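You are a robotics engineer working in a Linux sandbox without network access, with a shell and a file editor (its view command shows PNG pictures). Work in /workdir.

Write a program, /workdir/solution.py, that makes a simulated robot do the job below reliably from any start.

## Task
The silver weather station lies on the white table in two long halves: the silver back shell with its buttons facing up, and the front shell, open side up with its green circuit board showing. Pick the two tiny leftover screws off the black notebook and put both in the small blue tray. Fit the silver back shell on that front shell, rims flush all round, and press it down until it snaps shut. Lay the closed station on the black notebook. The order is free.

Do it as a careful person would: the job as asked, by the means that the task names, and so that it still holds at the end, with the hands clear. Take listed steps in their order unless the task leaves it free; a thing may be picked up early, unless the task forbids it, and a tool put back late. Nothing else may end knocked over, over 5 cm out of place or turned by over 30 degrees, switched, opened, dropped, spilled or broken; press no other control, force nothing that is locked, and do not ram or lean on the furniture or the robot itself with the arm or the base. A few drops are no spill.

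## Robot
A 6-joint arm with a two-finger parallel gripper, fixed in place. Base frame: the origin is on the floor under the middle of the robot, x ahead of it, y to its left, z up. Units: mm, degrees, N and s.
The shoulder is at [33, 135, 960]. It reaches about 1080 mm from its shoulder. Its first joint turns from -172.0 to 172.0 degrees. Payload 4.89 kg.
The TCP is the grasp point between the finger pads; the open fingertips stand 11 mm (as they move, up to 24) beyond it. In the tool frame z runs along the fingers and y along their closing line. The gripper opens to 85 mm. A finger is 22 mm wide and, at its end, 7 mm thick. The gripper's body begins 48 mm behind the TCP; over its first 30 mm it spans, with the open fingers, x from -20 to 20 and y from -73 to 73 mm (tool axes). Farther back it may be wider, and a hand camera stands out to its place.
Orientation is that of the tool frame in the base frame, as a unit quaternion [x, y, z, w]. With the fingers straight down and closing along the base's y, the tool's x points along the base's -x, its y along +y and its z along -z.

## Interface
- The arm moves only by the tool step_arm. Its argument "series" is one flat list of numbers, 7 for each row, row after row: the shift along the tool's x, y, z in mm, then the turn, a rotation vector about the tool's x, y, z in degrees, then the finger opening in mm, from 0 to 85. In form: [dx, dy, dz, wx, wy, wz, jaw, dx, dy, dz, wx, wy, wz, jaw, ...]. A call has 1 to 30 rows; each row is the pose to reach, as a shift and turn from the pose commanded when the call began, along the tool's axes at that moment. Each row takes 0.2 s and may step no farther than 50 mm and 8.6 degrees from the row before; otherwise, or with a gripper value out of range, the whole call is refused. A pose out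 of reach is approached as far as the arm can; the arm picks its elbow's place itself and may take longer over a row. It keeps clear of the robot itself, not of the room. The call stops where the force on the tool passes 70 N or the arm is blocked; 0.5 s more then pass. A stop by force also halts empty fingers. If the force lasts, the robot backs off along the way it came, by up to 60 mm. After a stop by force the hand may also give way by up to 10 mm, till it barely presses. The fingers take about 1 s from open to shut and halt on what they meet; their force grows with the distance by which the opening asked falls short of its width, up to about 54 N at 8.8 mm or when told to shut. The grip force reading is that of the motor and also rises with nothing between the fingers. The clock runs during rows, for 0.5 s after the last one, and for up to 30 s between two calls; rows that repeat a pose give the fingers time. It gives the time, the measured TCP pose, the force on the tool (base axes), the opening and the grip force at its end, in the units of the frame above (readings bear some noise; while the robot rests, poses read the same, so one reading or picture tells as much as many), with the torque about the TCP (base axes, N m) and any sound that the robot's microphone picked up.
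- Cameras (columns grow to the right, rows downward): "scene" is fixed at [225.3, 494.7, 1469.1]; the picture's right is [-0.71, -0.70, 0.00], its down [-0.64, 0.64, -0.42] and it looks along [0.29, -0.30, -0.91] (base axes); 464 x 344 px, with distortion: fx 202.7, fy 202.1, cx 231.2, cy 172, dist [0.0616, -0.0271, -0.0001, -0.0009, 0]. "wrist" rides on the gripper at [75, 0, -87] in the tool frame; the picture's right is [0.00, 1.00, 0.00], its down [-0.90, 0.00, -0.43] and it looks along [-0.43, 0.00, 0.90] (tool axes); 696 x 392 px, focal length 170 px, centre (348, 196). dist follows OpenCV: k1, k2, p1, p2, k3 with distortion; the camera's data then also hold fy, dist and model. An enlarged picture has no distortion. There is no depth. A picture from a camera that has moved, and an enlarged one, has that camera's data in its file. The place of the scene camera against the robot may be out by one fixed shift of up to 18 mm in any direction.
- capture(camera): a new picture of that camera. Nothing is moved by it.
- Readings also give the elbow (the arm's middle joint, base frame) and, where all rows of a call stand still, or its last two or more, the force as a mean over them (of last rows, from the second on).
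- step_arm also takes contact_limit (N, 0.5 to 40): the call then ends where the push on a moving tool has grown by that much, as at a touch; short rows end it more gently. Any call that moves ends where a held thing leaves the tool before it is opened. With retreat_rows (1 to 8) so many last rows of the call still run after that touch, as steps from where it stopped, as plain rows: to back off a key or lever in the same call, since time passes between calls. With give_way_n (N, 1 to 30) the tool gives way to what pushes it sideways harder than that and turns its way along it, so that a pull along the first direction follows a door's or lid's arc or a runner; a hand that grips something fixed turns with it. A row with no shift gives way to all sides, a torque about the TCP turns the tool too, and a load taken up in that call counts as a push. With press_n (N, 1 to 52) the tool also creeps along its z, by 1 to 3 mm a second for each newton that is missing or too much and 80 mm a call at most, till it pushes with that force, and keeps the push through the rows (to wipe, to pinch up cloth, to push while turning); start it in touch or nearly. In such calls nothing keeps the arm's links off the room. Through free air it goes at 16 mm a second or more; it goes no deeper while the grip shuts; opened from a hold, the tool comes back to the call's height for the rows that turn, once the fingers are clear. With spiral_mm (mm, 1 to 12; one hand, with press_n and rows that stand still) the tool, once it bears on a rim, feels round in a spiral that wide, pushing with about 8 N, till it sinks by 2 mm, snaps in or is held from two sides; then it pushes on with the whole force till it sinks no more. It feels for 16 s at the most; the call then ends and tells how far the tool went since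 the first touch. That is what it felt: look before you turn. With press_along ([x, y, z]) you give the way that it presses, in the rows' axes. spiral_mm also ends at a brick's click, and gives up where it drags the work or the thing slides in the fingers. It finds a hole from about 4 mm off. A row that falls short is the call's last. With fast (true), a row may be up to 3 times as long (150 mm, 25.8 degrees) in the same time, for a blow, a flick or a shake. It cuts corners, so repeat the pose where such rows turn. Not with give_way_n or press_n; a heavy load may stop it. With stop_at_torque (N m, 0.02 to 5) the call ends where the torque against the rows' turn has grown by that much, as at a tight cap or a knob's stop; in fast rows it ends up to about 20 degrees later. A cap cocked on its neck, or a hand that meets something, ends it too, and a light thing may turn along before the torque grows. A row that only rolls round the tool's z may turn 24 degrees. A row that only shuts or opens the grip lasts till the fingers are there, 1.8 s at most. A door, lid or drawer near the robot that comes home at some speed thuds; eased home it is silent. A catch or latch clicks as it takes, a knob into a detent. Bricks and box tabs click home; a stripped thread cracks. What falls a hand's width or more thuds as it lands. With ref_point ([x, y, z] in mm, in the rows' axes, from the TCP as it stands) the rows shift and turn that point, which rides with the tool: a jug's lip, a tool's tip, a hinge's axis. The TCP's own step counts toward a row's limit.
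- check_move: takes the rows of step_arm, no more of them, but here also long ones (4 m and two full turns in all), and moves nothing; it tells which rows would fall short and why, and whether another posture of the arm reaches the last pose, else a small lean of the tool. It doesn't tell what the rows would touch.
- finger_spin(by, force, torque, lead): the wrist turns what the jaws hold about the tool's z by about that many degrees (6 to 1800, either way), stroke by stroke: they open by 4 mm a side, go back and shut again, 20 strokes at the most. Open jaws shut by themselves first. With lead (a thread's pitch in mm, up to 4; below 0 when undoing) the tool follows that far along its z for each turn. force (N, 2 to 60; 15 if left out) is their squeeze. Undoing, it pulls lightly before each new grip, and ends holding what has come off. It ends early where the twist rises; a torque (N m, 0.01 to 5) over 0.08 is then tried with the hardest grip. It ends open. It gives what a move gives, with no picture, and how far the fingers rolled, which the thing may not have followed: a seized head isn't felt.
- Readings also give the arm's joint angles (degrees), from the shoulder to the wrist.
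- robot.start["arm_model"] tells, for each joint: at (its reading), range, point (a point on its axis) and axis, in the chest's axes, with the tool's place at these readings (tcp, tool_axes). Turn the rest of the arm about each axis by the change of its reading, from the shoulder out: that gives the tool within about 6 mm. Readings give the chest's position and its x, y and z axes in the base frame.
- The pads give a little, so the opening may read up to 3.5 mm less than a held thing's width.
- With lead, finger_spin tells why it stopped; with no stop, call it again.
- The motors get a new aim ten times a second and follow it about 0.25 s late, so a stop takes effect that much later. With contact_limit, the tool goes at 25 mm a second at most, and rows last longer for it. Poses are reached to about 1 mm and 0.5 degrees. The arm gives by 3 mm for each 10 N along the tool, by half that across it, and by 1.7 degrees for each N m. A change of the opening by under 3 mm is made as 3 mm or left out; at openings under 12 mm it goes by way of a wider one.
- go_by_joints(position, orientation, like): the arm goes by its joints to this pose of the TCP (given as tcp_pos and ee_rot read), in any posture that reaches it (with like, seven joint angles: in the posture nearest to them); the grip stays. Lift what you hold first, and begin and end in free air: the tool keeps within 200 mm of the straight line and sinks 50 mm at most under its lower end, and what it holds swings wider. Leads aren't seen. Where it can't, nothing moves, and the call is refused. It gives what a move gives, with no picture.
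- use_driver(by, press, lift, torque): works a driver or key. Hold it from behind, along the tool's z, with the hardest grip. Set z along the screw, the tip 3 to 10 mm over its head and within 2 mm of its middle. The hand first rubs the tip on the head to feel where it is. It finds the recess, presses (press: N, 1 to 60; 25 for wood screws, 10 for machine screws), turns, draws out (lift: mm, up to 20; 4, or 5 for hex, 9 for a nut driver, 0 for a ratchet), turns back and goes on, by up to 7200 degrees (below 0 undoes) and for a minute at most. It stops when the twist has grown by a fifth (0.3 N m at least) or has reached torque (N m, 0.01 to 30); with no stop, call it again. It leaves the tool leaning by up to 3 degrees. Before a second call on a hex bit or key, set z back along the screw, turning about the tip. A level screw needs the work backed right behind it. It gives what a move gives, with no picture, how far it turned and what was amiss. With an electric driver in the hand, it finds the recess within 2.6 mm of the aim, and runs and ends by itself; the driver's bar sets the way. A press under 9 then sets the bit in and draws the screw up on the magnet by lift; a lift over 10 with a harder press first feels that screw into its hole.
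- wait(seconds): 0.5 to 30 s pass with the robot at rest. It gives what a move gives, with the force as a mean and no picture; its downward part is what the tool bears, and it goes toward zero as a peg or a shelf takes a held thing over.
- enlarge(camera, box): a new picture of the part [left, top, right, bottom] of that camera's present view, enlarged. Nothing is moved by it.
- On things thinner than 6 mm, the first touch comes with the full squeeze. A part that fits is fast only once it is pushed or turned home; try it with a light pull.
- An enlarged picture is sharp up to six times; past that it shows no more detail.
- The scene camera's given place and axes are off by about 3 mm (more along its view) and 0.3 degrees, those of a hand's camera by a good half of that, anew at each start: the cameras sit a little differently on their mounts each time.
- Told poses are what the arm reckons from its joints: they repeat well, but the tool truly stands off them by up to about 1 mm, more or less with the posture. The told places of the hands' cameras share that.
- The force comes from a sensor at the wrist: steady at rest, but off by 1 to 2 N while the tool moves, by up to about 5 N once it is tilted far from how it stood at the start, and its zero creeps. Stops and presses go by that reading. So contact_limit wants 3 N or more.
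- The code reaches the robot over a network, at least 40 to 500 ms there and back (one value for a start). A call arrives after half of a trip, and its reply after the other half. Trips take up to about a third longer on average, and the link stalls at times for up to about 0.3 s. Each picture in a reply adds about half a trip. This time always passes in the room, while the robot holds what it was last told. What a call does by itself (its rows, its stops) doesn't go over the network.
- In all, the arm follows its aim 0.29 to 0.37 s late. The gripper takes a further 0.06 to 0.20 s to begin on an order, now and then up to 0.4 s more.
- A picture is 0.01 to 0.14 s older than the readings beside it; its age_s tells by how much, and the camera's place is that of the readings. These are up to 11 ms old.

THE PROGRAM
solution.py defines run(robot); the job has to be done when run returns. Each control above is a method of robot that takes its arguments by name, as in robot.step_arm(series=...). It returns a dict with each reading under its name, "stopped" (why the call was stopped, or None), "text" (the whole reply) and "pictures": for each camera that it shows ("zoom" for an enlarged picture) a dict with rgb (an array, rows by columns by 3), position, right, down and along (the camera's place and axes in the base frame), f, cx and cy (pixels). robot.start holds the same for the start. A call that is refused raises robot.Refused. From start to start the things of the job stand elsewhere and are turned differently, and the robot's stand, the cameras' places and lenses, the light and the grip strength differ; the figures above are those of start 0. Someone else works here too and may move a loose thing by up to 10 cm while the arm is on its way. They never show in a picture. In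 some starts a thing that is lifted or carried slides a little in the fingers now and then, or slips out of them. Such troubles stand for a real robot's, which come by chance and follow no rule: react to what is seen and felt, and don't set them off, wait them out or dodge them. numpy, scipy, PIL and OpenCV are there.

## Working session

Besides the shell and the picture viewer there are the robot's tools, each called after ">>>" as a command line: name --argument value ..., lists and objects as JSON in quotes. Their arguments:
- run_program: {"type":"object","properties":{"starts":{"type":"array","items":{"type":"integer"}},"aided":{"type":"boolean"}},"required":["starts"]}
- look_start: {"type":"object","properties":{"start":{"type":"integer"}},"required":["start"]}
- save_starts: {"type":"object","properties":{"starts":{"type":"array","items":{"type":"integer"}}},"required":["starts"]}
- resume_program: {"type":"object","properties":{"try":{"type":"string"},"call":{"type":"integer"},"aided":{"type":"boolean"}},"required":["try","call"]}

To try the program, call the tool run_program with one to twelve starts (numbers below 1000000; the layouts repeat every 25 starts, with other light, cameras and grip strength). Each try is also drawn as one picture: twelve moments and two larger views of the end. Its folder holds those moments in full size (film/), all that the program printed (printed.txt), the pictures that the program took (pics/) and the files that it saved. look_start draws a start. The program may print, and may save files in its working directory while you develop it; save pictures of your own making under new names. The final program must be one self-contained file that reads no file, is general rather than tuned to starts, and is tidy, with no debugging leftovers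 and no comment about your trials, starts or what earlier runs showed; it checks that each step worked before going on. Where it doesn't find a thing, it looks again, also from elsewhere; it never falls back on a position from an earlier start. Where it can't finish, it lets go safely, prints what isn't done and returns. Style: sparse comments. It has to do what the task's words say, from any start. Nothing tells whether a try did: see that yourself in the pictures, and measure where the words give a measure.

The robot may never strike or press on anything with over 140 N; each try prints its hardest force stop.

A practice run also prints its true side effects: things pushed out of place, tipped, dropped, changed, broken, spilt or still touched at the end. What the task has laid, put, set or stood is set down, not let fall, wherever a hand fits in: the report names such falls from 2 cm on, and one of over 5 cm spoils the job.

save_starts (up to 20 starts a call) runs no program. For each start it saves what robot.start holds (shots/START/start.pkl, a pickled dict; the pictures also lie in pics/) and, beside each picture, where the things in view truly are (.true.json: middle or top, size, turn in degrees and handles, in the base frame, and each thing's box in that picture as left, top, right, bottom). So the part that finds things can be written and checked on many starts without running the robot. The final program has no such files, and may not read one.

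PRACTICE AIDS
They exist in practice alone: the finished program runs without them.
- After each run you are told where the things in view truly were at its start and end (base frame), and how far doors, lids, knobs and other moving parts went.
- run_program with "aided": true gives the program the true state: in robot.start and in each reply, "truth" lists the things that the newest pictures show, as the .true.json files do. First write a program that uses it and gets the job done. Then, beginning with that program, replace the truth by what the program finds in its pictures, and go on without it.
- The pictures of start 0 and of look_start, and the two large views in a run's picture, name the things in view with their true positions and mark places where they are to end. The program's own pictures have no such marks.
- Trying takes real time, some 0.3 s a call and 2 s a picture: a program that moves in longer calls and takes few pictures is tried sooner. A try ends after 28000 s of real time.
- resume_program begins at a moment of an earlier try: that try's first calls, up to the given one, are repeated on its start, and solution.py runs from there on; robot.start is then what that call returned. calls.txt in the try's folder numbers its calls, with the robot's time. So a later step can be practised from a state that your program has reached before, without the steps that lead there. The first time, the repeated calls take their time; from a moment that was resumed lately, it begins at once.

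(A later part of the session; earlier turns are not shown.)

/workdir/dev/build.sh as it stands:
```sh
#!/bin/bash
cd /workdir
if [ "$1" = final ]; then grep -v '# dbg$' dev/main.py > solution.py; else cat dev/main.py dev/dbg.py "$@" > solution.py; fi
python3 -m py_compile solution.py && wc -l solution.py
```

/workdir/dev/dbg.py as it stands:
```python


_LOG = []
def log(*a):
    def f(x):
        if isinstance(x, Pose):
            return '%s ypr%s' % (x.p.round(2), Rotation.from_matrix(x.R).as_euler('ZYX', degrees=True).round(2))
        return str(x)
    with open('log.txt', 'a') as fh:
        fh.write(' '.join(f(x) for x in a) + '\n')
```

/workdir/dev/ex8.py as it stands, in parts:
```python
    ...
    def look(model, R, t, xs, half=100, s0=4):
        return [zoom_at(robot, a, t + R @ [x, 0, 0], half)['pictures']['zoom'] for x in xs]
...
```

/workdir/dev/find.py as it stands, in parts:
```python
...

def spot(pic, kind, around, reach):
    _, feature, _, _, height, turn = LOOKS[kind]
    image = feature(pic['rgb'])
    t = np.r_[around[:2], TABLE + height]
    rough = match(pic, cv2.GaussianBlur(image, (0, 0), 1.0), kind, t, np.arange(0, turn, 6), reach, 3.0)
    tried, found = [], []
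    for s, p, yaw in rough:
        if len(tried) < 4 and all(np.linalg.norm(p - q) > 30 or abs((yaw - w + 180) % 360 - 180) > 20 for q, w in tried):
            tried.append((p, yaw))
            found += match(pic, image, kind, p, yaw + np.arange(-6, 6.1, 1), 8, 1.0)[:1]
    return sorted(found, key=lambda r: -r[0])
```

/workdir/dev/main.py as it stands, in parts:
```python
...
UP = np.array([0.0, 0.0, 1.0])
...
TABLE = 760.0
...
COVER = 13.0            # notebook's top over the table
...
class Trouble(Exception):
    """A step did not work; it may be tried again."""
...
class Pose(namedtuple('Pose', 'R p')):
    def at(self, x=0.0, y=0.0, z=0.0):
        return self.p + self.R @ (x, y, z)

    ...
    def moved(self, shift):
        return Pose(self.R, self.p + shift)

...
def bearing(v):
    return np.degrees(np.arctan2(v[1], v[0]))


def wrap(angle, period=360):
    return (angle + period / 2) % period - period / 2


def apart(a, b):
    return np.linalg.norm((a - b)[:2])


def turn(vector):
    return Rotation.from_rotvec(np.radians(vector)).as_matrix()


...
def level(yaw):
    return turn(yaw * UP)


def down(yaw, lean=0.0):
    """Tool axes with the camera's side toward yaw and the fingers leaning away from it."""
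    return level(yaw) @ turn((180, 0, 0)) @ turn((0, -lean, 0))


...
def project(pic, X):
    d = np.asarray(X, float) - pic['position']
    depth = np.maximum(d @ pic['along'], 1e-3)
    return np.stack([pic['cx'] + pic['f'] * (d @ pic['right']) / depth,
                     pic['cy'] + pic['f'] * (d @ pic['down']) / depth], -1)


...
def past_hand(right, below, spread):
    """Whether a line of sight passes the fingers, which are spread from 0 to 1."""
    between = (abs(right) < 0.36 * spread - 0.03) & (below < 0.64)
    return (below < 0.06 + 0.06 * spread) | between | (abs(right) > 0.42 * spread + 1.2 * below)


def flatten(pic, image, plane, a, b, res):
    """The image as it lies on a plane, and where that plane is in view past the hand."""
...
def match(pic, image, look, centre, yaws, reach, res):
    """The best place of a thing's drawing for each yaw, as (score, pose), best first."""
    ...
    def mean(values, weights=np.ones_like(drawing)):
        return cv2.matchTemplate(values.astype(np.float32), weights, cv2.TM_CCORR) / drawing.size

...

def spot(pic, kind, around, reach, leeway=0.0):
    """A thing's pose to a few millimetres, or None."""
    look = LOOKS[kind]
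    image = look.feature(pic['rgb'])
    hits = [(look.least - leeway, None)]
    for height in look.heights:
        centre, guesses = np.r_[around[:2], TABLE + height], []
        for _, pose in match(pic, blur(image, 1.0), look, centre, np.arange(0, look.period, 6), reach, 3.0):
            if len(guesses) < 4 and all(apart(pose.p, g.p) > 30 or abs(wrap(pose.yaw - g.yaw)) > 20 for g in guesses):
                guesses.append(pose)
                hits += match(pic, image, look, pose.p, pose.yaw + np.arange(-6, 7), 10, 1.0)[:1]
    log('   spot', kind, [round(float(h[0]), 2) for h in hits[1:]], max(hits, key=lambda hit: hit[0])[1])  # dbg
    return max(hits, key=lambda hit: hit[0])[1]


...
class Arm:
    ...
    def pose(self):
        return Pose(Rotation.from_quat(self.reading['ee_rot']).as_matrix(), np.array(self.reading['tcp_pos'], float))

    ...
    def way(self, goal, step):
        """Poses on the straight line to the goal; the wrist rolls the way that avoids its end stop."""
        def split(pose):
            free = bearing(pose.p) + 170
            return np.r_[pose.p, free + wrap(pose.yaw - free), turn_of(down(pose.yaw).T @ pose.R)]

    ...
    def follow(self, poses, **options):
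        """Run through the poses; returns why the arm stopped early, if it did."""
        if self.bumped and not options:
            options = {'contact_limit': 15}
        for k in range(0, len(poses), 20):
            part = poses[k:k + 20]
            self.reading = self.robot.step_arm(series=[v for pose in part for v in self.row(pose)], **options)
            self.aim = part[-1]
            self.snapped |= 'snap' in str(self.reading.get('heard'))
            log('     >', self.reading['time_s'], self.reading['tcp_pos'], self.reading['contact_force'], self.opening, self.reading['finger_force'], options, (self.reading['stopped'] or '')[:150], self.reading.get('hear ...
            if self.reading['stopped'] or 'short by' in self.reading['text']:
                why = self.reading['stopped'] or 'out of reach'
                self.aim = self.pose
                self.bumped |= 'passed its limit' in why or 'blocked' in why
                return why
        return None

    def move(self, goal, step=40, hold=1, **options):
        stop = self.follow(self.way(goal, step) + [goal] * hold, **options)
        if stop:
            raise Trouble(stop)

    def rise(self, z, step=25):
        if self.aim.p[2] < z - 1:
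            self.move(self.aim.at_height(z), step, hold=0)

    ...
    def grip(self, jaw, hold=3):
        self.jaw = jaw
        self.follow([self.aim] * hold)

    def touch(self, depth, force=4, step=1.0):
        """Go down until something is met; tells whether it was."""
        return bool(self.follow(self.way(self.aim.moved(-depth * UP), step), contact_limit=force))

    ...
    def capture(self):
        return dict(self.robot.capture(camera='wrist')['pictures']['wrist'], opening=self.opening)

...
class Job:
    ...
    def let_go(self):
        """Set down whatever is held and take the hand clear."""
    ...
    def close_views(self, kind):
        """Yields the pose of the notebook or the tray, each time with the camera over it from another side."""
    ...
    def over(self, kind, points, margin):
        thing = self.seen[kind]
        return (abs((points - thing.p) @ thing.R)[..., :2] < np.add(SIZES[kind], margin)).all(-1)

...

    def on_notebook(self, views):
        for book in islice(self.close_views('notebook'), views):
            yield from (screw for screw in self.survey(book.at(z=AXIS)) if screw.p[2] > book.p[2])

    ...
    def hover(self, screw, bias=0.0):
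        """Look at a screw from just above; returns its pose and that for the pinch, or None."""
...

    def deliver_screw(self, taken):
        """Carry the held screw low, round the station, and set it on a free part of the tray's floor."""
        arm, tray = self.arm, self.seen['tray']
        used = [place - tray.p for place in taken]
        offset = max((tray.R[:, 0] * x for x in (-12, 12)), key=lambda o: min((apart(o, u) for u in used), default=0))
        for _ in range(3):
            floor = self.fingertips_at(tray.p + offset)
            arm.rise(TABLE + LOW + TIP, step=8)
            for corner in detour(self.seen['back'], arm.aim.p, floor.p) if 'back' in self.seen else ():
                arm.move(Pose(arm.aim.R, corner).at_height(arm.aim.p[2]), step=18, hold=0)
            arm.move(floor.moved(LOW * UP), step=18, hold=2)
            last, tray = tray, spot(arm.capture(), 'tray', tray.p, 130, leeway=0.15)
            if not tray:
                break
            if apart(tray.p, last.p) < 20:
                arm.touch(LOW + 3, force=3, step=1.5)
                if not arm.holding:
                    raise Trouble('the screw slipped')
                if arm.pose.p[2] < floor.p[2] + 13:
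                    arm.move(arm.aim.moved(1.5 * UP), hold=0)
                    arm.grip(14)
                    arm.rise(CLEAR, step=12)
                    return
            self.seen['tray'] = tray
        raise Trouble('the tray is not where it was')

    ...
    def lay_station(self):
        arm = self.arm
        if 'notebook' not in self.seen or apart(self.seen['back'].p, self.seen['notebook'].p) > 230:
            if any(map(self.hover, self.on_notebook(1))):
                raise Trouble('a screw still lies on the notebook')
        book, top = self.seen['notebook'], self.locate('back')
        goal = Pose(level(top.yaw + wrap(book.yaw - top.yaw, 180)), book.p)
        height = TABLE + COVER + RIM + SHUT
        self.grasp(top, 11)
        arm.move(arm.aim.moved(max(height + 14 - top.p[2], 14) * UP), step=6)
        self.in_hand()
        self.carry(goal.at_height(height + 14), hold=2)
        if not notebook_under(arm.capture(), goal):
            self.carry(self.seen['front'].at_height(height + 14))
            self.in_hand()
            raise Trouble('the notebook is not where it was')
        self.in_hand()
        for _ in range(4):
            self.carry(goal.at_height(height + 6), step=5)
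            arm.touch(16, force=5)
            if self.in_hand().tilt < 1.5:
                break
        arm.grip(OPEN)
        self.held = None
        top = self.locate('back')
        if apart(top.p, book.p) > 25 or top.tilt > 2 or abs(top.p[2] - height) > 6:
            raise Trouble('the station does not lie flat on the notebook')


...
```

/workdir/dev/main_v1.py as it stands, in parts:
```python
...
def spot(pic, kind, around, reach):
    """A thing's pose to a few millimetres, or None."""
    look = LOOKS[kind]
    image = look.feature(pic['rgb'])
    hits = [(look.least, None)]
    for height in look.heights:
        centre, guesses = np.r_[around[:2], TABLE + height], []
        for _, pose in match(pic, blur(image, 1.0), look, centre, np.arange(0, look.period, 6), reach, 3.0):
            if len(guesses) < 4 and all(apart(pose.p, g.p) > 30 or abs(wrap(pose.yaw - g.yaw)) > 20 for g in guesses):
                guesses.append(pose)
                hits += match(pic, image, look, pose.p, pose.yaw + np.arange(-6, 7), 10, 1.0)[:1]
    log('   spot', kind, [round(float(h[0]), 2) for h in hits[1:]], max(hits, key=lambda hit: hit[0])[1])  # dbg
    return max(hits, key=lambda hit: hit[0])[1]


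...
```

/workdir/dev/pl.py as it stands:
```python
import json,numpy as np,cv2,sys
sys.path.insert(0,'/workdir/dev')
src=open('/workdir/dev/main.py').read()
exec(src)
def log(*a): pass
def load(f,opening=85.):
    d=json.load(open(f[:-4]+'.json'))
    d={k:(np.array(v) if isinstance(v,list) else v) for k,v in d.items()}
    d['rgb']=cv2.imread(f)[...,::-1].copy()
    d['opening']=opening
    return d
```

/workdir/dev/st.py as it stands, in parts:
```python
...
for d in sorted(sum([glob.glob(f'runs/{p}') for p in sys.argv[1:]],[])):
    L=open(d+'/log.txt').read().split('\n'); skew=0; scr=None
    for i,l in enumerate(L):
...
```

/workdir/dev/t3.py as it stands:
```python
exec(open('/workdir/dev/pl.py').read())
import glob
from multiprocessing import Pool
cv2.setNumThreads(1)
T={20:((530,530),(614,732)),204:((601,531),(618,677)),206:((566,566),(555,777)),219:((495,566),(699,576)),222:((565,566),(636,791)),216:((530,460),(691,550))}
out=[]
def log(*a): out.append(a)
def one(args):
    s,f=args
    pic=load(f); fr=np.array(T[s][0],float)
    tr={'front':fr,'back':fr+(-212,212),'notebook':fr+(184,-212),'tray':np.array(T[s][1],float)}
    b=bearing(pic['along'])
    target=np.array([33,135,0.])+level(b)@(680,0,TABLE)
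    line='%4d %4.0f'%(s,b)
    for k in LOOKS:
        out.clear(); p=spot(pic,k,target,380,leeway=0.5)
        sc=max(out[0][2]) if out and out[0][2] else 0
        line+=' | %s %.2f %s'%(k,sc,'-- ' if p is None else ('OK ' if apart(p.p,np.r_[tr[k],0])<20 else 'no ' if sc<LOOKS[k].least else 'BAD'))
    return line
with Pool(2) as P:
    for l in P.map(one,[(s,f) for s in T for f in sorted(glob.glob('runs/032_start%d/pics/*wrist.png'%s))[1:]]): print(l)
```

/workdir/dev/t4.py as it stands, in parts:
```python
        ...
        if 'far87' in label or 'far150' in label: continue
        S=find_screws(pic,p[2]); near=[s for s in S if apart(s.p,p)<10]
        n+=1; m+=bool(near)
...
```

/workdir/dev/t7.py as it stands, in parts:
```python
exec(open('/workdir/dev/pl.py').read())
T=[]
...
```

View /workdir/pics/a.png

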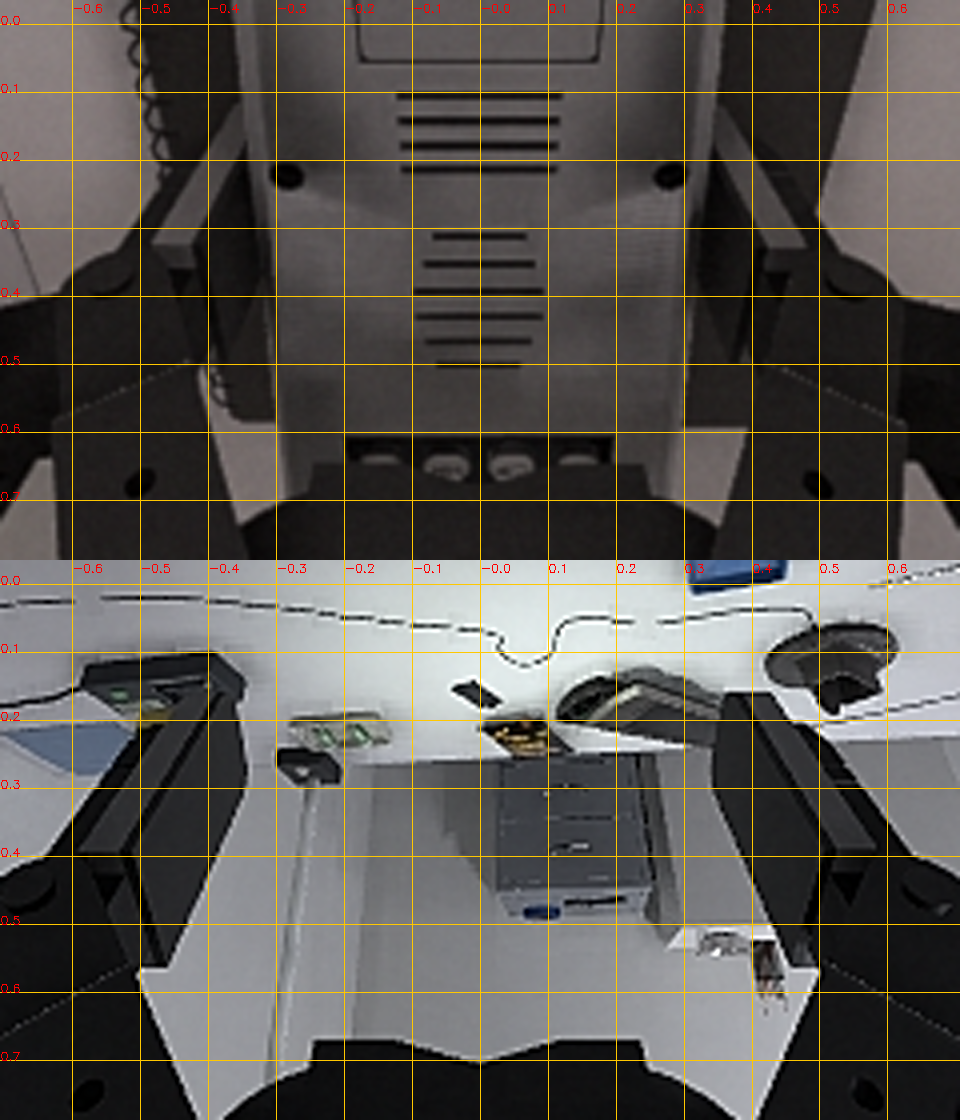

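```bash
cd /workdir && python3 - <<'EOF'
s=open('dev/main.py').read()
s=s.replace("""    between = (abs(right) < 0.36 * spread - 0.03) & (below < 0.64)
    return (below < 0.06 + 0.06 * spread) | between | (abs(right) > 0.42 * spread + 1.2 * below)
""","""    between = (abs(right) < min(0.33, 0.45 * spread - 0.05)) & (below < 0.64)
    return (below < 0.06 + 0.07 * spread) | between | (abs(right) > 0.42 * spread + 1.45 * below)
""")
open('dev/main.py','w').write(s)
EOF
sed -i 's/S=find_screws(pic,p\[2\])/pic["opening"]=50.; S=find_screws(pic,p[2])/' dev/t4.py
time python3 dev/t4.py; time python3 dev/t3.py
```

```text
75 hits; yaw err max 180.0 sd 111.5
('hit', 'runs/030_start200/pics/011_zoom.png', np.float64(-179.41216651099262), np.float64(2.554776339822272))
('hit', 'runs/030_start200/pics/012_zoom.png', np.float64(179.04122906174337), np.float64(2.331523224912034))
('hit', 'runs/030_start200/pics/019_zoom.png', np.float64(179.62748865551072), np.float64(2.72555639046314))
('hit', 'runs/030_start201/pics/015_zoom.png', np.float64(-179.20394764966375), np.float64(0.5859378717823256))
('hit', 'runs/030_start201/pics/016_zoom.png', np.float64(178.5960053639107), np.float64(0.6416193688766705))
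('hit', 'runs/030_start201/pics/023_zoom.png', np.float64(-178.97862450438953), np.float64(1.6037970021025125))
('hit', 'runs/030_start202/pics/012_zoom.png', np.float64(179.30624825138966), np.float64(2.1964613558501114))
('hit', 'runs/030_start202/pics/013_zoom.png', np.float64(179.41652186567546), np.float64(1.6980145218443117))
('hit', 'runs/030_start202/pics/020_zoom.png', np.float64(-179.5524650864457), np.float64(2.902219904316344))
('hit', 'runs/030_start203/pics/015_zoom.png', np.float64(-179.45495352535102), np.float64(1.899874882517396))
('hit', 'runs/030_start203/pics/016_zoom.png', np.float64(178.93654506559164), np.float64(1.3865746492882927))
('hit', 'runs/030_start203/pics/023_zoom.png', np.float64(-179.63406202074532), np.float64(2.705290728659059))
('hit', 'runs/030_start207/pics/015_zoom.png', np.float64(-179.58233003891496), np.float64(2.3350204924935194))
('hit', 'runs/030_start207/pics/016_zoom.png', np.float64(179.28522068753102), np.float64(2.4031260027934804))
('hit', 'runs/030_start207/pics/023_zoom.png', np.float64(-179.1352805960742), np.float64(2.4682880805426572))
('hit', 'runs/030_start208/pics/011_zoom.png', np.float64(-179.96985630317124), np.float64(1.9049345223189647))
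('hit', 'runs/030_start208/pics/013_zoom.png', np.float64(-179.90984179552396), np.float64(2.1122729283141095))
('hit', 'runs/030_start208/pics/019_zoom.png', np.float64(-178.98001758890894), np.float64(1.5783745451313158))
('hit', 'runs/030_start209/pics/015_zoom.png', np.float64(179.37952714358642), np.float64(1.7208957860243683))
('hit', 'runs/030_start209/pics/016_zoom.png', np.float64(179.87176015656036), np.float64(1.4041470680659232))
('hit', 'runs/030_start209/pics/022_zoom.png', np.float64(179.00307882077533), np.float64(1.7186140931717182))
('hit', 'runs/030_start210/pics/015_zoom.png', np.float64(179.80241655152076), np.float64(1.604905382050085))
('hit', 'runs/030_start210/pics/016_zoom.png', np.float64(179.7729262973573), np.float64(0.7719309246822591))
('hit', 'runs/030_start210/pics/023_zoom.png', np.float64(-179.66286434209303), np.float64(2.2760681135368626))
('hit', 'runs/030_start211/pics/015_zoom.png', np.float64(-179.46570578596652), np.float64(0.42397573186694393))
('hit', 'runs/030_start211/pics/016_zoom.png', np.float64(179.6870319649547), np.float64(0.5865737090702352))
('hit', 'runs/030_start211/pics/023_zoom.png', np.float64(-178.55148600642588), np.float64(1.1051964204854101))
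('hit', 'runs/029_start8/pics/096_zoom.png', np.float64(179.48185439101587), np.float64(1.9922711396405657))
('hit', 'runs/029_start15/pics/081_zoom.png', np.float64(177.71464297679375), np.float64(1.4890045563865193))
yaw runs/024_start12/data.pkl edge far58 -26.0
yaw runs/024_start12/data.pkl edge far58 -28.0
yaw runs/024_start12/data.pkl edge hover -26.0
yaw runs/024_start12/data.pkl edge hover -26.0
yaw runs/024_start12/data.pkl cord far58 -33.0
yaw runs/024_start12/data.pkl cord far58 -16.0
yaw runs/024_start15/data.pkl margin far58 -75.0
yaw runs/024_start15/data.pkl margin far58 -73.0
yaw runs/024_start15/data.pkl margin hover -82.0
yaw runs/024_start15/data.pkl margin hover -77.0
yaw runs/024_start8/data.pkl edge far58 -18.0
yaw runs/024_start8/data.pkl edge far58 -17.0
yaw runs/024_start8/data.pkl edge hover -15.0
yaw runs/024_start8/data.pkl edge hover -17.0
72 72
  20  -50 | front 0.37 no  | back 0.47 no  | notebook 0.37 no  | tray 0.08 -- 
  20  -20 | front 0.45 no  | back 0.54 no  | notebook 0.83 OK  | tray 0.05 -- 
  20   10 | front 0.69 OK  | back 0.55 no  | notebook 0.94 OK  | tray 0.68 OK 
  20   38 | front 0.83 OK  | back 0.86 OK  | notebook 0.90 OK  | tray 0.86 OK 
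  20   65 | front 0.81 OK  | back 0.84 OK  | notebook 0.72 no  | tray 0.86 OK 
  20   95 | front 0.50 no  | back 0.86 OK  | notebook 0.57 no  | tray 0.31 no 
  20  125 | front 0.41 no  | back 0.52 no  | notebook 0.55 no  | tray 0.19 -- 
 204  -50 | front 0.57 no  | back 0.45 no  | notebook 0.38 no  | tray 0.07 -- 
 204  -20 | front 0.52 no  | back 0.51 no  | notebook 0.90 OK  | tray 0.05 -- 
 204   10 | front 0.71 OK  | back 0.55 no  | notebook 0.92 OK  | tray 0.85 OK 
 204   38 | front 0.79 OK  | back 0.65 no  | notebook 0.91 OK  | tray 0.94 OK 
 204   65 | front 0.78 OK  | back 0.78 OK  | notebook 0.71 no  | tray 0.94 OK 
 204   95 | front 0.45 no  | back 0.80 OK  | notebook 0.65 no  | tray 0.19 -- 
 204  125 | front 0.39 no  | back 0.53 no  | notebook 0.53 no  | tray 0.07 -- 
 206  -50 | front 0.37 no  | back 0.50 no  | notebook 0.33 no  | tray 0.08 -- 
 206  -20 | front 0.51 no  | back 0.52 no  | notebook 0.77 OK  | tray 0.05 -- 
 206   10 | front 0.74 OK  | back 0.49 no  | notebook 0.92 OK  | tray 0.68 OK 
 206   38 | front 0.84 OK  | back 0.84 OK  | notebook 0.86 OK  | tray 0.84 OK 
 206   65 | front 0.83 OK  | back 0.82 OK  | notebook 0.69 no  | tray 0.86 OK 
 206   95 | front 0.49 no  | back 0.67 OK  | notebook 0.64 no  | tray 0.37 no 
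 206  125 | front 0.41 no  | back 0.49 no  | notebook 0.54 no  | tray 0.06 -- 
 219  -50 | front 0.25 no  | back 0.49 no  | notebook 0.38 no  | tray 0.09 -- 
 219  -20 | front 0.42 no  | back 0.54 no  | notebook 0.61 no  | tray 0.07 -- 
 219   10 | front 0.53 no  | back 0.56 no  | notebook 0.93 OK  | tray 0.88 OK 
 219   38 | front 0.81 OK  | back 0.87 OK  | notebook 0.94 OK  | tray 0.94 OK 
 219   65 | front 0.81 OK  | back 0.81 OK  | notebook 0.73 no  | tray 0.89 OK 
 219   95 | front 0.55 no  | back 0.86 OK  | notebook 0.62 no  | tray 0.21 no 
 219  125 | front 0.40 no  | back 0.52 no  | notebook 0.61 no  | tray 0.20 -- 
 222  -50 | front 0.34 no  | back 0.51 no  | notebook 0.35 no  | tray 0.09 -- 
 222  -20 | front 0.46 no  | back 0.54 no  | notebook 0.82 OK  | tray 0.07 -- 
 222   10 | front 0.71 OK  | back 0.56 no  | notebook 0.94 OK  | tray 0.68 OK 
 222   38 | front 0.81 OK  | back 0.86 OK  | notebook 0.92 OK  | tray 0.89 OK 
 222   65 | front 0.81 OK  | back 0.84 OK  | notebook 0.64 no  | tray 0.89 OK 
 222   95 | front 0.54 no  | back 0.87 OK  | notebook 0.67 no  | tray 0.21 no 
 222  125 | front 0.40 no  | back 0.51 no  | notebook 0.54 no  | tray 0.07 -- 
 216  -50 | front 0.57 no  | back 0.50 no  | notebook 0.37 no  | tray 0.08 -- 
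 216  -20 | front 0.55 no  | back 0.56 no  | notebook 0.89 OK  | tray 0.06 -- 
 216   10 | front 0.77 OK  | back 0.52 no  | notebook 0.95 OK  | tray 0.89 OK 
 216   38 | front 0.85 OK  | back 0.86 OK  | notebook 0.88 OK  | tray 0.90 OK 
 216   65 | front 0.59 no  | back 0.86 OK  | notebook 0.43 no  | tray 0.80 OK 
 216   95 | front 0.49 no  | back 0.58 no  | notebook 0.62 no  | tray 0.35 no 
 216  125 | front 0.50 no  | back 0.54 no  | notebook 0.54 no  | tray 0.32 no 
real	0m23.897s
user	0m36.740s
sys	0m2.373s

real	2m7.243s
user	3m36.593s
sys	0m2.528s
```

```bash
cd /workdir && cat > dev/t8.py <<'EOF'
exec(open('/workdir/dev/pl.py').read())
import glob,re
from multiprocessing import Pool
cv2.setNumThreads(1)
out=[]
def log(*a): out.append(a)
fs=[f for f in sorted(glob.glob('runs/03[13]_start*/pics/*wrist.png')) if (p:=json.load(open(f[:-4]+'.json')))['position'][2]<905 and p['along'][2]>-0.93]
def truth(f):
    L=[l for l in open(f.split('/pics')[0]+'/log.txt') if 'spot tray' in l and 'ypr' in l]
    best=[]
    for l in L:
        sc=eval(l[l.index('['):l.index(']')+1]); rest=l[l.index(']')+1:]
        n=[float(x) for x in re.findall(r'-?\d+\.?\d*(?:e[-+]\d+)?',rest)]
        best.append((max(sc),n))
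    n=max(best)[1]
    return Pose(level(n[3]),np.array(n[:3]))
def one(f):
    pic=load(f,3.); t=truth(f)
    if apart(pic['position'],t.p)>215: return None
    out.clear(); p=spot(pic,'tray',t.p+(20,-15,0),130,leeway=0.5)
    flat,seen=flatten(pic,pic['rgb'],t,62,52,2)
    return '%s shown %.2f %s'%(f,seen.mean(),out[0][2])+('' if p is None else ' err %.1f yaw %.0f'%(apart(p.p,t.p),wrap(p.yaw-t.yaw,180)))
with Pool(2) as P:
    for l in P.map(one,fs):
        if l: print(l)
EOF
python3 dev/t8.py
```

```text
runs/031_start15/pics/123_wrist.png shown 0.56 [0.95, 0.82, 0.77, 0.79] err 1.4 yaw -1
runs/031_start15/pics/169_wrist.png shown 0.68 [0.96, 0.81, 0.8, 0.81] err 1.2 yaw 0
runs/031_start15/pics/222_wrist.png shown 0.23 [0.53, 0.53, 0.54, 0.53] err 37.6 yaw 4
runs/031_start17/pics/112_wrist.png shown 0.46 [0.84, 0.81, 0.8, 0.78] err 9.9 yaw 16
runs/031_start17/pics/206_wrist.png shown 0.65 [0.97, 0.81, 0.85, 0.8] err 1.6 yaw 1
runs/031_start17/pics/259_wrist.png shown 0.99 [0.88, 0.76, 0.73, 0.66] err 5.9 yaw 0
runs/031_start19/pics/106_wrist.png shown 0.64 [0.95, 0.79, 0.79, 0.71] err 1.8 yaw 0
runs/031_start19/pics/151_wrist.png shown 0.59 [0.96, 0.83, 0.81, 0.74] err 1.4 yaw 1
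runs/031_start19/pics/205_wrist.png shown 0.32 [0.66, 0.65, 0.65, 0.64] err 25.6 yaw 70
runs/031_start21/pics/101_wrist.png shown 0.65 [0.92, 0.9, 0.79, 0.74] err 4.1 yaw -2
runs/031_start21/pics/147_wrist.png shown 0.56 [0.94, 0.93, 0.83, 0.75] err 0.9 yaw 1
runs/031_start21/pics/199_wrist.png shown 0.00 [0.05, 0.03, 0.03, 0.03]
runs/031_start22/pics/117_wrist.png shown 0.59 [0.95, 0.8, 0.82, 0.83] err 5.2 yaw -2
runs/031_start22/pics/213_wrist.png shown 0.84 [0.86, 0.71, 0.75, 0.7] err 5.2 yaw 2
runs/031_start23/pics/130_wrist.png shown 0.46 [0.83, 0.81, 0.8, 0.75] err 9.7 yaw -14
runs/031_start23/pics/174_wrist.png shown 0.65 [0.97, 0.8, 0.83, 0.8] err 0.5 yaw 0
runs/031_start23/pics/226_wrist.png shown 0.00 [0.02, 0.01, 0.01, 0.01]
runs/031_start24/pics/164_wrist.png shown 0.53 [0.95, 0.84, 0.87, 0.74] err 2.0 yaw -1
runs/033_start20/pics/164_wrist.png shown 0.64 [0.9, 0.8, 0.78, 0.76] err 4.8 yaw 3
runs/033_start20/pics/169_wrist.png shown 0.52 [0.97, 0.86, 0.82, 0.8] err 4.1 yaw -1
runs/033_start20/pics/218_wrist.png shown 0.87 [0.81, 0.73, 0.68, 0.66] err 7.5 yaw -1
runs/033_start206/pics/155_wrist.png shown 0.51 [0.94, 0.9, 0.82, 0.81] err 8.0 yaw -4
runs/033_start206/pics/216_wrist.png shown 0.16 [0.29, 0.28, 0.27, 0.27] err 48.9 yaw 81
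runs/033_start206/pics/392_wrist.png shown 0.20 [0.4, 0.39, 0.38, 0.39] err 41.5 yaw -36
runs/033_start215/pics/162_wrist.png shown 0.56 [0.9, 0.77, 0.78, 0.72] err 2.9 yaw 0
runs/033_start215/pics/281_wrist.png shown 0.96 [0.95, 0.77, 0.73, 0.64] err 0.7 yaw 0
runs/033_start215/pics/286_wrist.png shown 0.57 [0.95, 0.83, 0.77, 0.78] err 2.8 yaw 0
runs/033_start215/pics/339_wrist.png shown 0.24 [0.52, 0.51, 0.52, 0.51] err 39.3 yaw -0
runs/033_start222/pics/230_wrist.png shown 0.72 [0.8, 0.79, 0.73, 0.73] err 16.3 yaw 0
runs/033_start222/pics/237_wrist.png shown 0.83 [0.84, 0.74, 0.71, 0.75] err 6.5 yaw 4
runs/033_start222/pics/243_wrist.png shown 0.54 [0.93, 0.83, 0.83, 0.83] err 6.4 yaw -3
runs/033_start222/pics/293_wrist.png shown 0.88 [0.75, 0.68, 0.65, 0.65] err 30.8 yaw -87
runs/033_start222/pics/302_wrist.png shown 1.00 [0.7, 0.65, 0.66, 0.59] err 14.8 yaw -86
```

```bash
cd /workdir && for d in runs/031_* runs/033_*; do echo "== $d"; grep -A9 "contact_limit': 3} " $d/log.txt | grep -E "^     >|MISS" | python3 -c "
import sys,re
L=sys.stdin.read().split('\n')
i=0
while i<len(L):
    l=L[i]
    m=re.match(r'\s+> ([\d.]+) (\[.*?\]) (\[.*?\]) ([\d.-]+) ([\d.-]+) (\{.*?\})',l)
    if m and \"'contact_limit': 3}\" in l and 12<float(m[4])<17:
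        s=''
        for l2 in L[i:i+4]:
            m=re.match(r'\s+> ([\d.]+) (\[.*?\]) (\[.*?\]) ([\d.-]+) ([\d.-]+) (\{.*?\})',l2)
            if m: s+=' | z%.1f F%s o%s g%s'%(eval(m[2])[2],m[3],m[4],m[5])
        print(s, 'MISS' if i+4<len(L) and 'MISS' in L[i+4] else '')
    i+=1
" | head -9; done; cat dev/trials.py
```

```text
== runs/031_start15
 | z796.8 F[-0.4, 0.2, 0.8] o14.0 g0.1 | z796.7 F[-0.1, 0.2, 0.9] o6.4 g0.0 | z796.7 F[-0.3, 0.3, 0.4] o3.2 g48.8 | z803.6 F[-0.3, 0.0, -0.1] o3.2 g49.1 
 | z797.0 F[-0.5, 0.9, 0.6] o14.4 g0.1 | z797.0 F[-0.5, 0.7, 0.4] o4.8 g0.0 | z797.0 F[-0.8, 0.5, 0.1] o3.2 g49.1 | z803.8 F[-0.4, 0.3, -0.7] o3.2 g49.0 
== runs/031_start17
 | z797.1 F[-0.3, -0.2, 0.4] o14.4 g0.1 | z797.1 F[0.0, 0.2, -0.1] o4.6 g0.1 | z797.1 F[0.0, -0.1, -0.1] o3.0 g46.3 | z803.6 F[-0.2, 0.3, -0.7] o3.0 g46.5 
 | z797.1 F[-0.4, -0.1, 0.6] o14.1 g0.0 | z797.1 F[-0.2, 0.0, 0.0] o6.5 g0.1 | z799.9 F[-0.1, 0.2, 5.6] o0.0 g41.3 | z804.1 F[-0.1, -0.3, -0.5] o0.0 g41.7 MISS
 | z797.1 F[-0.2, 0.1, 0.7] o14.4 g0.1 | z797.1 F[-0.3, 0.0, 0.5] o5.3 g0.3 | z797.1 F[-0.1, -0.4, 0.5] o3.0 g45.4 | z803.6 F[-0.2, 0.9, -0.1] o0.0 g39.3 MISS
 | z797.2 F[-0.1, -0.6, 0.1] o14.4 g0.1 | z797.2 F[-0.2, -0.3, 0.2] o4.9 g0.0 | z800.2 F[-0.4, 0.5, 6.3] o0.0 g40.4 | z803.6 F[-0.3, -0.4, -0.5] o0.0 g41.0 MISS
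 | z797.2 F[-0.2, -0.2, 1.2] o14.1 g0.0 | z797.2 F[-0.1, 0.0, 0.5] o6.1 g0.1 | z797.2 F[0.0, -0.1, 0.3] o3.0 g45.9 | z803.6 F[0.0, -0.5, -0.2] o3.0 g46.4 
== runs/031_start19
 | z797.0 F[0.3, 0.0, 0.3] o13.9 g0.0 | z797.0 F[0.3, 0.2, -0.1] o6.0 g0.3 | z797.0 F[0.2, -0.1, 0.0] o3.2 g41.4 | z803.6 F[0.2, 0.2, -0.2] o3.2 g41.2 
 | z797.2 F[0.1, 0.1, 0.7] o13.9 g0.1 | z797.1 F[0.0, 0.1, 0.4] o6.5 g0.0 | z797.2 F[0.0, 0.2, 0.4] o3.2 g40.8 | z804.5 F[0.0, -0.3, -0.2] o3.2 g40.9 
== runs/031_start20
== runs/031_start21
 | z797.4 F[0.3, -0.2, 0.7] o14.4 g0.0 | z797.3 F[0.3, -0.2, 0.3] o4.8 g0.1 | z797.3 F[0.1, 0.1, 0.4] o3.2 g42.4 | z804.6 F[0.1, -0.1, -0.1] o3.2 g41.6 
 | z797.2 F[0.3, 0.0, 0.4] o14.4 g0.0 | z797.2 F[0.5, -0.1, 0.5] o4.4 g0.1 | z797.2 F[0.2, 0.2, 0.0] o3.2 g42.1 | z804.1 F[0.2, 0.0, -0.3] o3.2 g42.4 
== runs/031_start22
 | z797.3 F[-1.2, -0.3, 0.6] o14.1 g0.0 | z797.3 F[-0.8, -0.6, 0.1] o5.9 g0.0 | z797.3 F[-1.1, -0.7, -0.1] o3.3 g51.7 | z804.2 F[-1.5, -0.2, -0.4] o3.3 g51.3 
 | z797.5 F[-1.1, -0.9, 0.5] o14.4 g0.0 | z797.5 F[-1.0, -0.8, 0.5] o4.8 g0.0 | z797.5 F[-1.0, -0.6, 0.5] o3.3 g51.5 | z804.5 F[-1.0, 0.1, -0.6] o3.3 g50.8 
 | z797.5 F[-1.8, 0.0, 0.5] o14.1 g0.1 | z797.5 F[-2.0, 0.4, 0.2] o5.9 g0.1 | z797.5 F[-1.9, -0.2, 0.3] o3.3 g52.4 | z804.4 F[-1.0, -0.1, -0.7] o3.3 g51.7 
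== runs/031_start23
 | z797.2 F[-0.6, 0.3, 0.9] o14.4 g0.0 | z797.2 F[-0.4, 0.1, 0.2] o4.8 g0.1 | z798.8 F[-0.5, 0.2, 1.7] o0.0 g46.2 | z805.2 F[0.5, 0.3, 0.0] o0.0 g46.8 MISS
 | z797.1 F[0.0, 0.3, 0.8] o14.1 g0.1 | z797.1 F[0.1, -0.3, 0.2] o5.9 g0.1 | z797.1 F[0.0, -0.2, 0.6] o3.3 g52.7 | z804.2 F[0.0, 0.3, 0.0] o3.3 g53.4 
 | z797.2 F[0.1, 0.1, 1.1] o14.1 g0.1 | z797.2 F[0.0, 0.0, 0.6] o5.9 g0.1 | z797.2 F[-0.1, 0.4, 0.4] o3.3 g52.5 | z804.7 F[0.0, 0.0, -0.5] o3.3 g52.4 
== runs/031_start24
 | z797.3 F[-0.5, -0.1, 0.6] o14.4 g0.0 | z797.3 F[-0.7, 0.1, 0.2] o4.8 g0.1 | z799.8 F[-1.1, 0.4, 1.2] o0.0 g45.1 | z806.6 F[-0.4, 0.3, -0.6] o0.0 g45.4 MISS
 | z797.1 F[-1.0, -0.3, 0.4] o14.4 g0.0 | z797.1 F[-1.0, -0.3, -0.2] o5.2 g0.0 | z797.1 F[-0.7, -0.4, 0.1] o3.2 g51.8 | z803.7 F[-0.3, 0.1, -0.4] o3.2 g51.5 
 | z797.2 F[0.0, 0.1, 0.1] o14.4 g0.0 | z797.2 F[-0.3, 0.2, -0.3] o4.8 g0.0 | z797.2 F[-0.2, 0.3, -0.2] o3.2 g51.9 | z804.0 F[-0.9, 0.2, -0.1] o3.2 g52.0 
== runs/033_start20
 | z797.4 F[0.2, 0.4, 0.9] o14.3 g0.1 | z797.4 F[0.2, 0.4, 0.3] o4.9 g0.1 | z797.4 F[0.2, 0.0, 0.6] o3.2 g47.9 | z804.5 F[0.2, 0.2, -0.3] o3.2 g47.8 
 | z797.5 F[0.0, 0.4, 1.1] o14.3 g0.1 | z797.4 F[0.2, 0.4, 0.6] o4.9 g0.1 | z797.4 F[-0.1, 0.3, 0.9] o3.2 g47.7 | z804.1 F[-0.1, 0.4, -0.1] o3.2 g47.8 
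 | z784.6 F[0.3, 0.5, 1.1] o14.3 g0.1 | z784.6 F[-0.1, 0.5, 0.6] o4.9 g0.0 | z787.3 F[0.2, 0.9, 1.5] o0.0 g42.8 | z793.6 F[0.1, 0.6, 0.4] o0.0 g42.9 MISS
 | z784.4 F[-0.2, 1.2, 1.5] o14.3 g0.0 | z784.4 F[-0.2, 0.8, 0.7] o4.9 g0.1 | z787.1 F[-0.5, 0.0, 5.1] o0.0 g42.4 | z791.4 F[-0.1, 0.6, 0.1] o0.0 g42.4 MISS
 | z784.5 F[0.3, 0.5, 0.9] o13.5 g0.1 | z784.4 F[-0.1, 0.8, 0.6] o5.7 g0.1 | z786.8 F[-0.2, 0.8, 2.1] o0.0 g38.0 | z793.5 F[-0.5, 0.6, -0.4] o0.0 g37.6 MISS
 | z784.5 F[0.2, 1.0, 1.5] o14.0 g0.0 | z784.5 F[0.0, 0.9, 0.6] o5.9 g0.1 | z784.5 F[0.0, 0.9, 0.8] o3.2 g48.1 | z791.5 F[-0.1, 0.7, 0.3] o3.2 g48.1 
== runs/033_start206
 | z797.4 F[1.0, 0.1, 1.1] o14.1 g0.1 | z797.4 F[1.2, 0.0, 0.4] o5.9 g0.0 | z797.4 F[1.0, 0.0, 0.3] o3.3 g53.4 | z804.3 F[0.8, -0.7, -0.1] o3.3 g53.9 
 | z797.4 F[0.8, -0.5, 0.9] o14.3 g0.0 | z797.4 F[0.6, -0.5, 0.6] o4.8 g0.0 | z797.4 F[0.6, -0.7, 0.5] o3.3 g53.9 | z804.1 F[0.8, 0.2, -0.3] o3.3 g54.3 
 | z784.6 F[-0.4, -0.3, 0.6] o14.3 g0.0 | z784.6 F[-0.4, -0.4, -0.3] o4.8 g0.1 | z784.6 F[-0.4, -0.4, 0.1] o3.3 g53.1 | z791.3 F[0.2, -0.8, -0.9] o3.3 g53.7 
 | z784.4 F[0.0, 0.2, 0.8] o14.3 g0.0 | z784.3 F[-0.1, -0.7, 1.5] o5.9 g0.1 | z784.3 F[0.1, -0.4, 0.2] o0.0 g47.2 | z791.5 F[-0.2, -0.4, -0.4] o0.0 g47.2 MISS
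 | z784.5 F[0.2, -0.3, 0.2] o14.1 g0.1 | z784.5 F[0.4, -0.6, -0.2] o5.9 g0.1 | z786.9 F[0.3, -0.6, 4.4] o0.0 g48.4 | z791.3 F[0.1, 0.5, -0.5] o0.0 g45.1 MISS
 | z784.5 F[0.5, 0.4, -0.1] o14.3 g0.1 | z784.5 F[0.6, 0.2, -0.9] o5.3 g0.2 | z785.3 F[0.3, -0.3, 1.9] o0.0 g45.9 | z792.1 F[-0.2, -0.4, 0.4] o0.0 g46.2 MISS
 | z784.6 F[0.0, 0.8, 0.9] o14.3 g0.0 | z784.5 F[0.2, 0.6, -0.2] o4.8 g0.1 | z784.6 F[-0.3, 0.5, 0.2] o3.3 g53.5 | z791.7 F[0.3, -0.1, 0.3] o3.3 g53.2 
== runs/033_start215
 | z797.5 F[0.1, -0.5, 1.0] o14.5 g0.1 | z797.5 F[0.0, -0.3, 0.5] o4.8 g0.1 | z797.5 F[0.1, -0.4, 0.5] o3.2 g49.7 | z804.3 F[0.1, 0.0, 0.3] o3.2 g49.8 
 | z797.6 F[0.1, -0.2, 0.7] o14.5 g0.0 | z797.6 F[-0.1, -0.3, 0.3] o4.8 g0.0 | z800.2 F[0.6, -1.1, 6.4] o0.0 g44.5 | z804.3 F[0.1, -0.3, 0.3] o0.0 g44.1 MISS
 | z797.6 F[0.0, -0.3, 0.8] o13.6 g0.0 | z797.6 F[-0.2, -0.2, 0.3] o5.6 g0.1 | z800.1 F[-0.5, -0.9, 5.8] o0.0 g45.1 | z804.2 F[0.0, 0.2, -0.2] o0.0 g44.0 MISS
 | z797.7 F[-0.7, -0.6, 4.4] o14.5 g0.2 | z797.7 F[0.3, 0.0, 0.7] o5.3 g0.1 | z797.9 F[0.6, -0.3, 1.4] o3.2 g49.2 | z800.3 F[0.8, -1.0, 3.4] o0.0 g44.3 MISS
 | z797.7 F[0.4, 0.3, 0.3] o13.9 g0.1 | z797.7 F[0.2, 0.4, 0.0] o6.5 g0.1 | z799.8 F[0.2, -0.6, 0.0] o0.0 g41.3 | z807.1 F[0.6, -0.6, 0.3] o0.0 g40.8 MISS
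 | z797.7 F[0.5, 0.4, 0.9] o13.9 g0.1 | z797.7 F[0.3, 0.3, 0.9] o6.5 g0.0 | z797.7 F[0.2, 0.4, 0.8] o3.2 g49.3 | z805.1 F[0.0, 0.0, 0.0] o3.2 g50.5 
== runs/033_start222
 | z797.8 F[0.0, 0.0, 1.2] o14.1 g0.1 | z797.8 F[-0.1, -0.2, 0.7] o5.7 g0.0 | z797.8 F[0.1, 0.1, 0.4] o3.3 g54.1 | z804.6 F[0.0, 0.1, -0.2] o3.3 g53.9 
 | z797.7 F[-0.3, -0.4, 0.5] o14.4 g0.1 | z797.7 F[-0.3, -0.3, 0.0] o4.8 g0.0 | z797.7 F[-0.3, -0.1, 0.2] o3.3 g54.3 | z804.7 F[0.0, -0.2, 0.2] o3.3 g53.5 
import sys,re,glob,collections
C=collections.defaultdict(list)
for d in glob.glob(f'runs/{sys.argv[1]}*'):
    for l in open(d+'/log.txt'):
        if l.startswith('TRIAL') and 'held' in l:
            n=l.split()[1]; h=float(re.findall(r'held ([\d.]+)',l)[-1]); ff=float(re.search(r'\(([\d.]+), ([\d.]+)',l).group(2))
            C[n].append(('F' if 'limit' in l else '')+(f'{h}' if h>1 else 'x')+('' if ff>40 else f'/{ff:.0f}N'))
for n,v in C.items(): print(n, sum('x' not in a for a in v),'/',len(v),' '.join(v))
```

```bash
cd /workdir && python3 - <<'EOF'
s=open('dev/main.py').read()
s=s.replace("def spot(pic, kind, around, reach, leeway=0.0):","def spot(pic, kind, around, reach):")
s=s.replace("hits = [(look.least - leeway, None)]","hits = [(look.least, None)]")
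s=s.replace("""                why = self.reading['stopped'] or 'out of reach'
                self.aim = self.pose
                self.bumped |= 'passed its limit' in why or 'blocked' in why
                return why
""","""                self.aim = self.pose
                return self.reading['stopped'] or 'out of reach'
""")
s=s.replace("""        if stop:
            raise Trouble(stop)
""","""        if stop:
            self.bumped |= 'passed its limit' in stop or 'blocked' in stop
            raise Trouble(stop)
""")
s=s.replace("""    def deliver_screw(self, taken):""","""    def tray_below(self, around):
        \"\"\"The tray's pose as seen past the shut fingers, or None; a roll of the hand shows what they hide.\"\"\"
        arm, start = self.arm, self.arm.aim
        tray = spot(arm.capture(), 'tray', around, 130)
        if not tray:
            arm.move(Pose(start.R @ turn((0, 0, 80)), start.p), hold=2)
            tray = spot(arm.capture(), 'tray', around, 130)
            arm.move(start)
        return tray

    def deliver_screw(self, taken):""")
s=s.replace("last, tray = tray, spot(arm.capture(), 'tray', tray.p, 130, leeway=0.15)","last, tray = tray, self.tray_below(tray.p)")
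s=s.replace("""    def on_notebook(self, views):
        for book in islice(self.close_views('notebook'), views):
""","""    def laid(self):
        return all(kind in self.seen for kind in ('back', 'notebook')) and self.over('notebook', self.seen['back'].p, 40)

    def on_notebook(self, views):
        for book in islice(self.close_views('notebook'), 0 if self.laid() else views):
""")
s=s.replace("""        if 'notebook' not in self.seen or apart(self.seen['back'].p, self.seen['notebook'].p) > 230:
            if any(map(self.hover, self.on_notebook(1))):
                raise Trouble('a screw still lies on the notebook')
""","""        if any(map(self.hover, self.on_notebook(1))):
            raise Trouble('a screw still lies on the notebook')
""")
open('dev/main.py','w').write(s)
EOF
cat > dev/z2.py <<'EOF'

def run(robot):
    """Repeated pinches of a screw on the notebook, in several ways."""
    rng = np.random.default_rng(int(robot.start['tcp_pos'][0]))
    job = Job(robot); arm = job.arm
    global PINCHES
    base = list(PINCHES)
    variants = ['base', 'pre2', 'pre5', 'mid3', 'jaw2', 'long6', 'long0']
    screw = None
    def st(): return '(z%.1f F%.1f o%.1f g%.0f)' % (arm.pose.p[2], arm.reading['contact_force'][2], arm.opening, arm.reading['finger_force'])
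    for n in range(42):
        v = variants[n % len(variants)]
        PINCHES = [(90, 0, 0)] if v.startswith('long') else base[:1]
        try:
            sighting = screw and job.hover(screw)
            if not sighting:
                sighting = next(filter(None, map(job.hover, job.on_notebook(2))), None)
            if not sighting:
                log('TRIAL none left'); break
            screw, pinch = sighting
            if screw.p[2] < TABLE + COVER:
                screw = None; log('TRIAL off the book'); continue
            arm.grip(18 if v.startswith('long') else 14, hold=2)
            arm.follow(arm.way(pinch.moved(3 * UP), 5) + [pinch.moved(3 * UP)] * 2, contact_limit=8)
            arm.touch(8, force=3)
            s = st()
            if v == 'pre2': arm.follow(arm.way(arm.aim.moved(-2 * UP), 2))
            if v == 'pre5': arm.follow(arm.way(arm.aim.moved(-5 * UP), 2))
            if v.startswith('long'):
                arm.grip(6 if v == 'long6' else 0, hold=4)
            else:
                arm.grip(5.5); s += st()
                if v == 'mid3': arm.follow(arm.way(arm.aim.moved(-3.5 * UP), 2))
                arm.grip(2 if v == 'jaw2' else 0, hold=4)
            s += st()
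            arm.follow(arm.way(pinch.moved(7 * UP), 3)); s += st()
            if arm.holding:
                book = job.seen['notebook']
                to = book.at(*rng.uniform(-25, 25, 2))
                goal = Pose(down(bearing(to) + 180 + rng.uniform(-60, 60)), np.r_[to[:2], pinch.p[2] + 7])
                arm.follow(arm.way(goal, 10) + [goal] * 3)
            ok = arm.holding
            log('TRIAL', v, s, st(), 'held %.1f' % (arm.opening + 10 if ok else 0))
            if ok:
                arm.touch(12, force=3, step=1.5)
                arm.move(arm.aim.moved(1.0 * UP), hold=0)
                arm.grip(16)
                screw = Pose(level(screw.yaw + arm.aim.yaw - pinch.yaw), np.r_[arm.aim.p[:2], screw.p[2]])
            arm.rise(pinch.p[2] + 33)
        except (Trouble, robot.Refused) as why:
            log('TRIAL trouble', why); job.let_go(); screw = None
    job.let_go()
EOF
dev/build.sh dev/z2.py
```

```text
1002 solution.py
```

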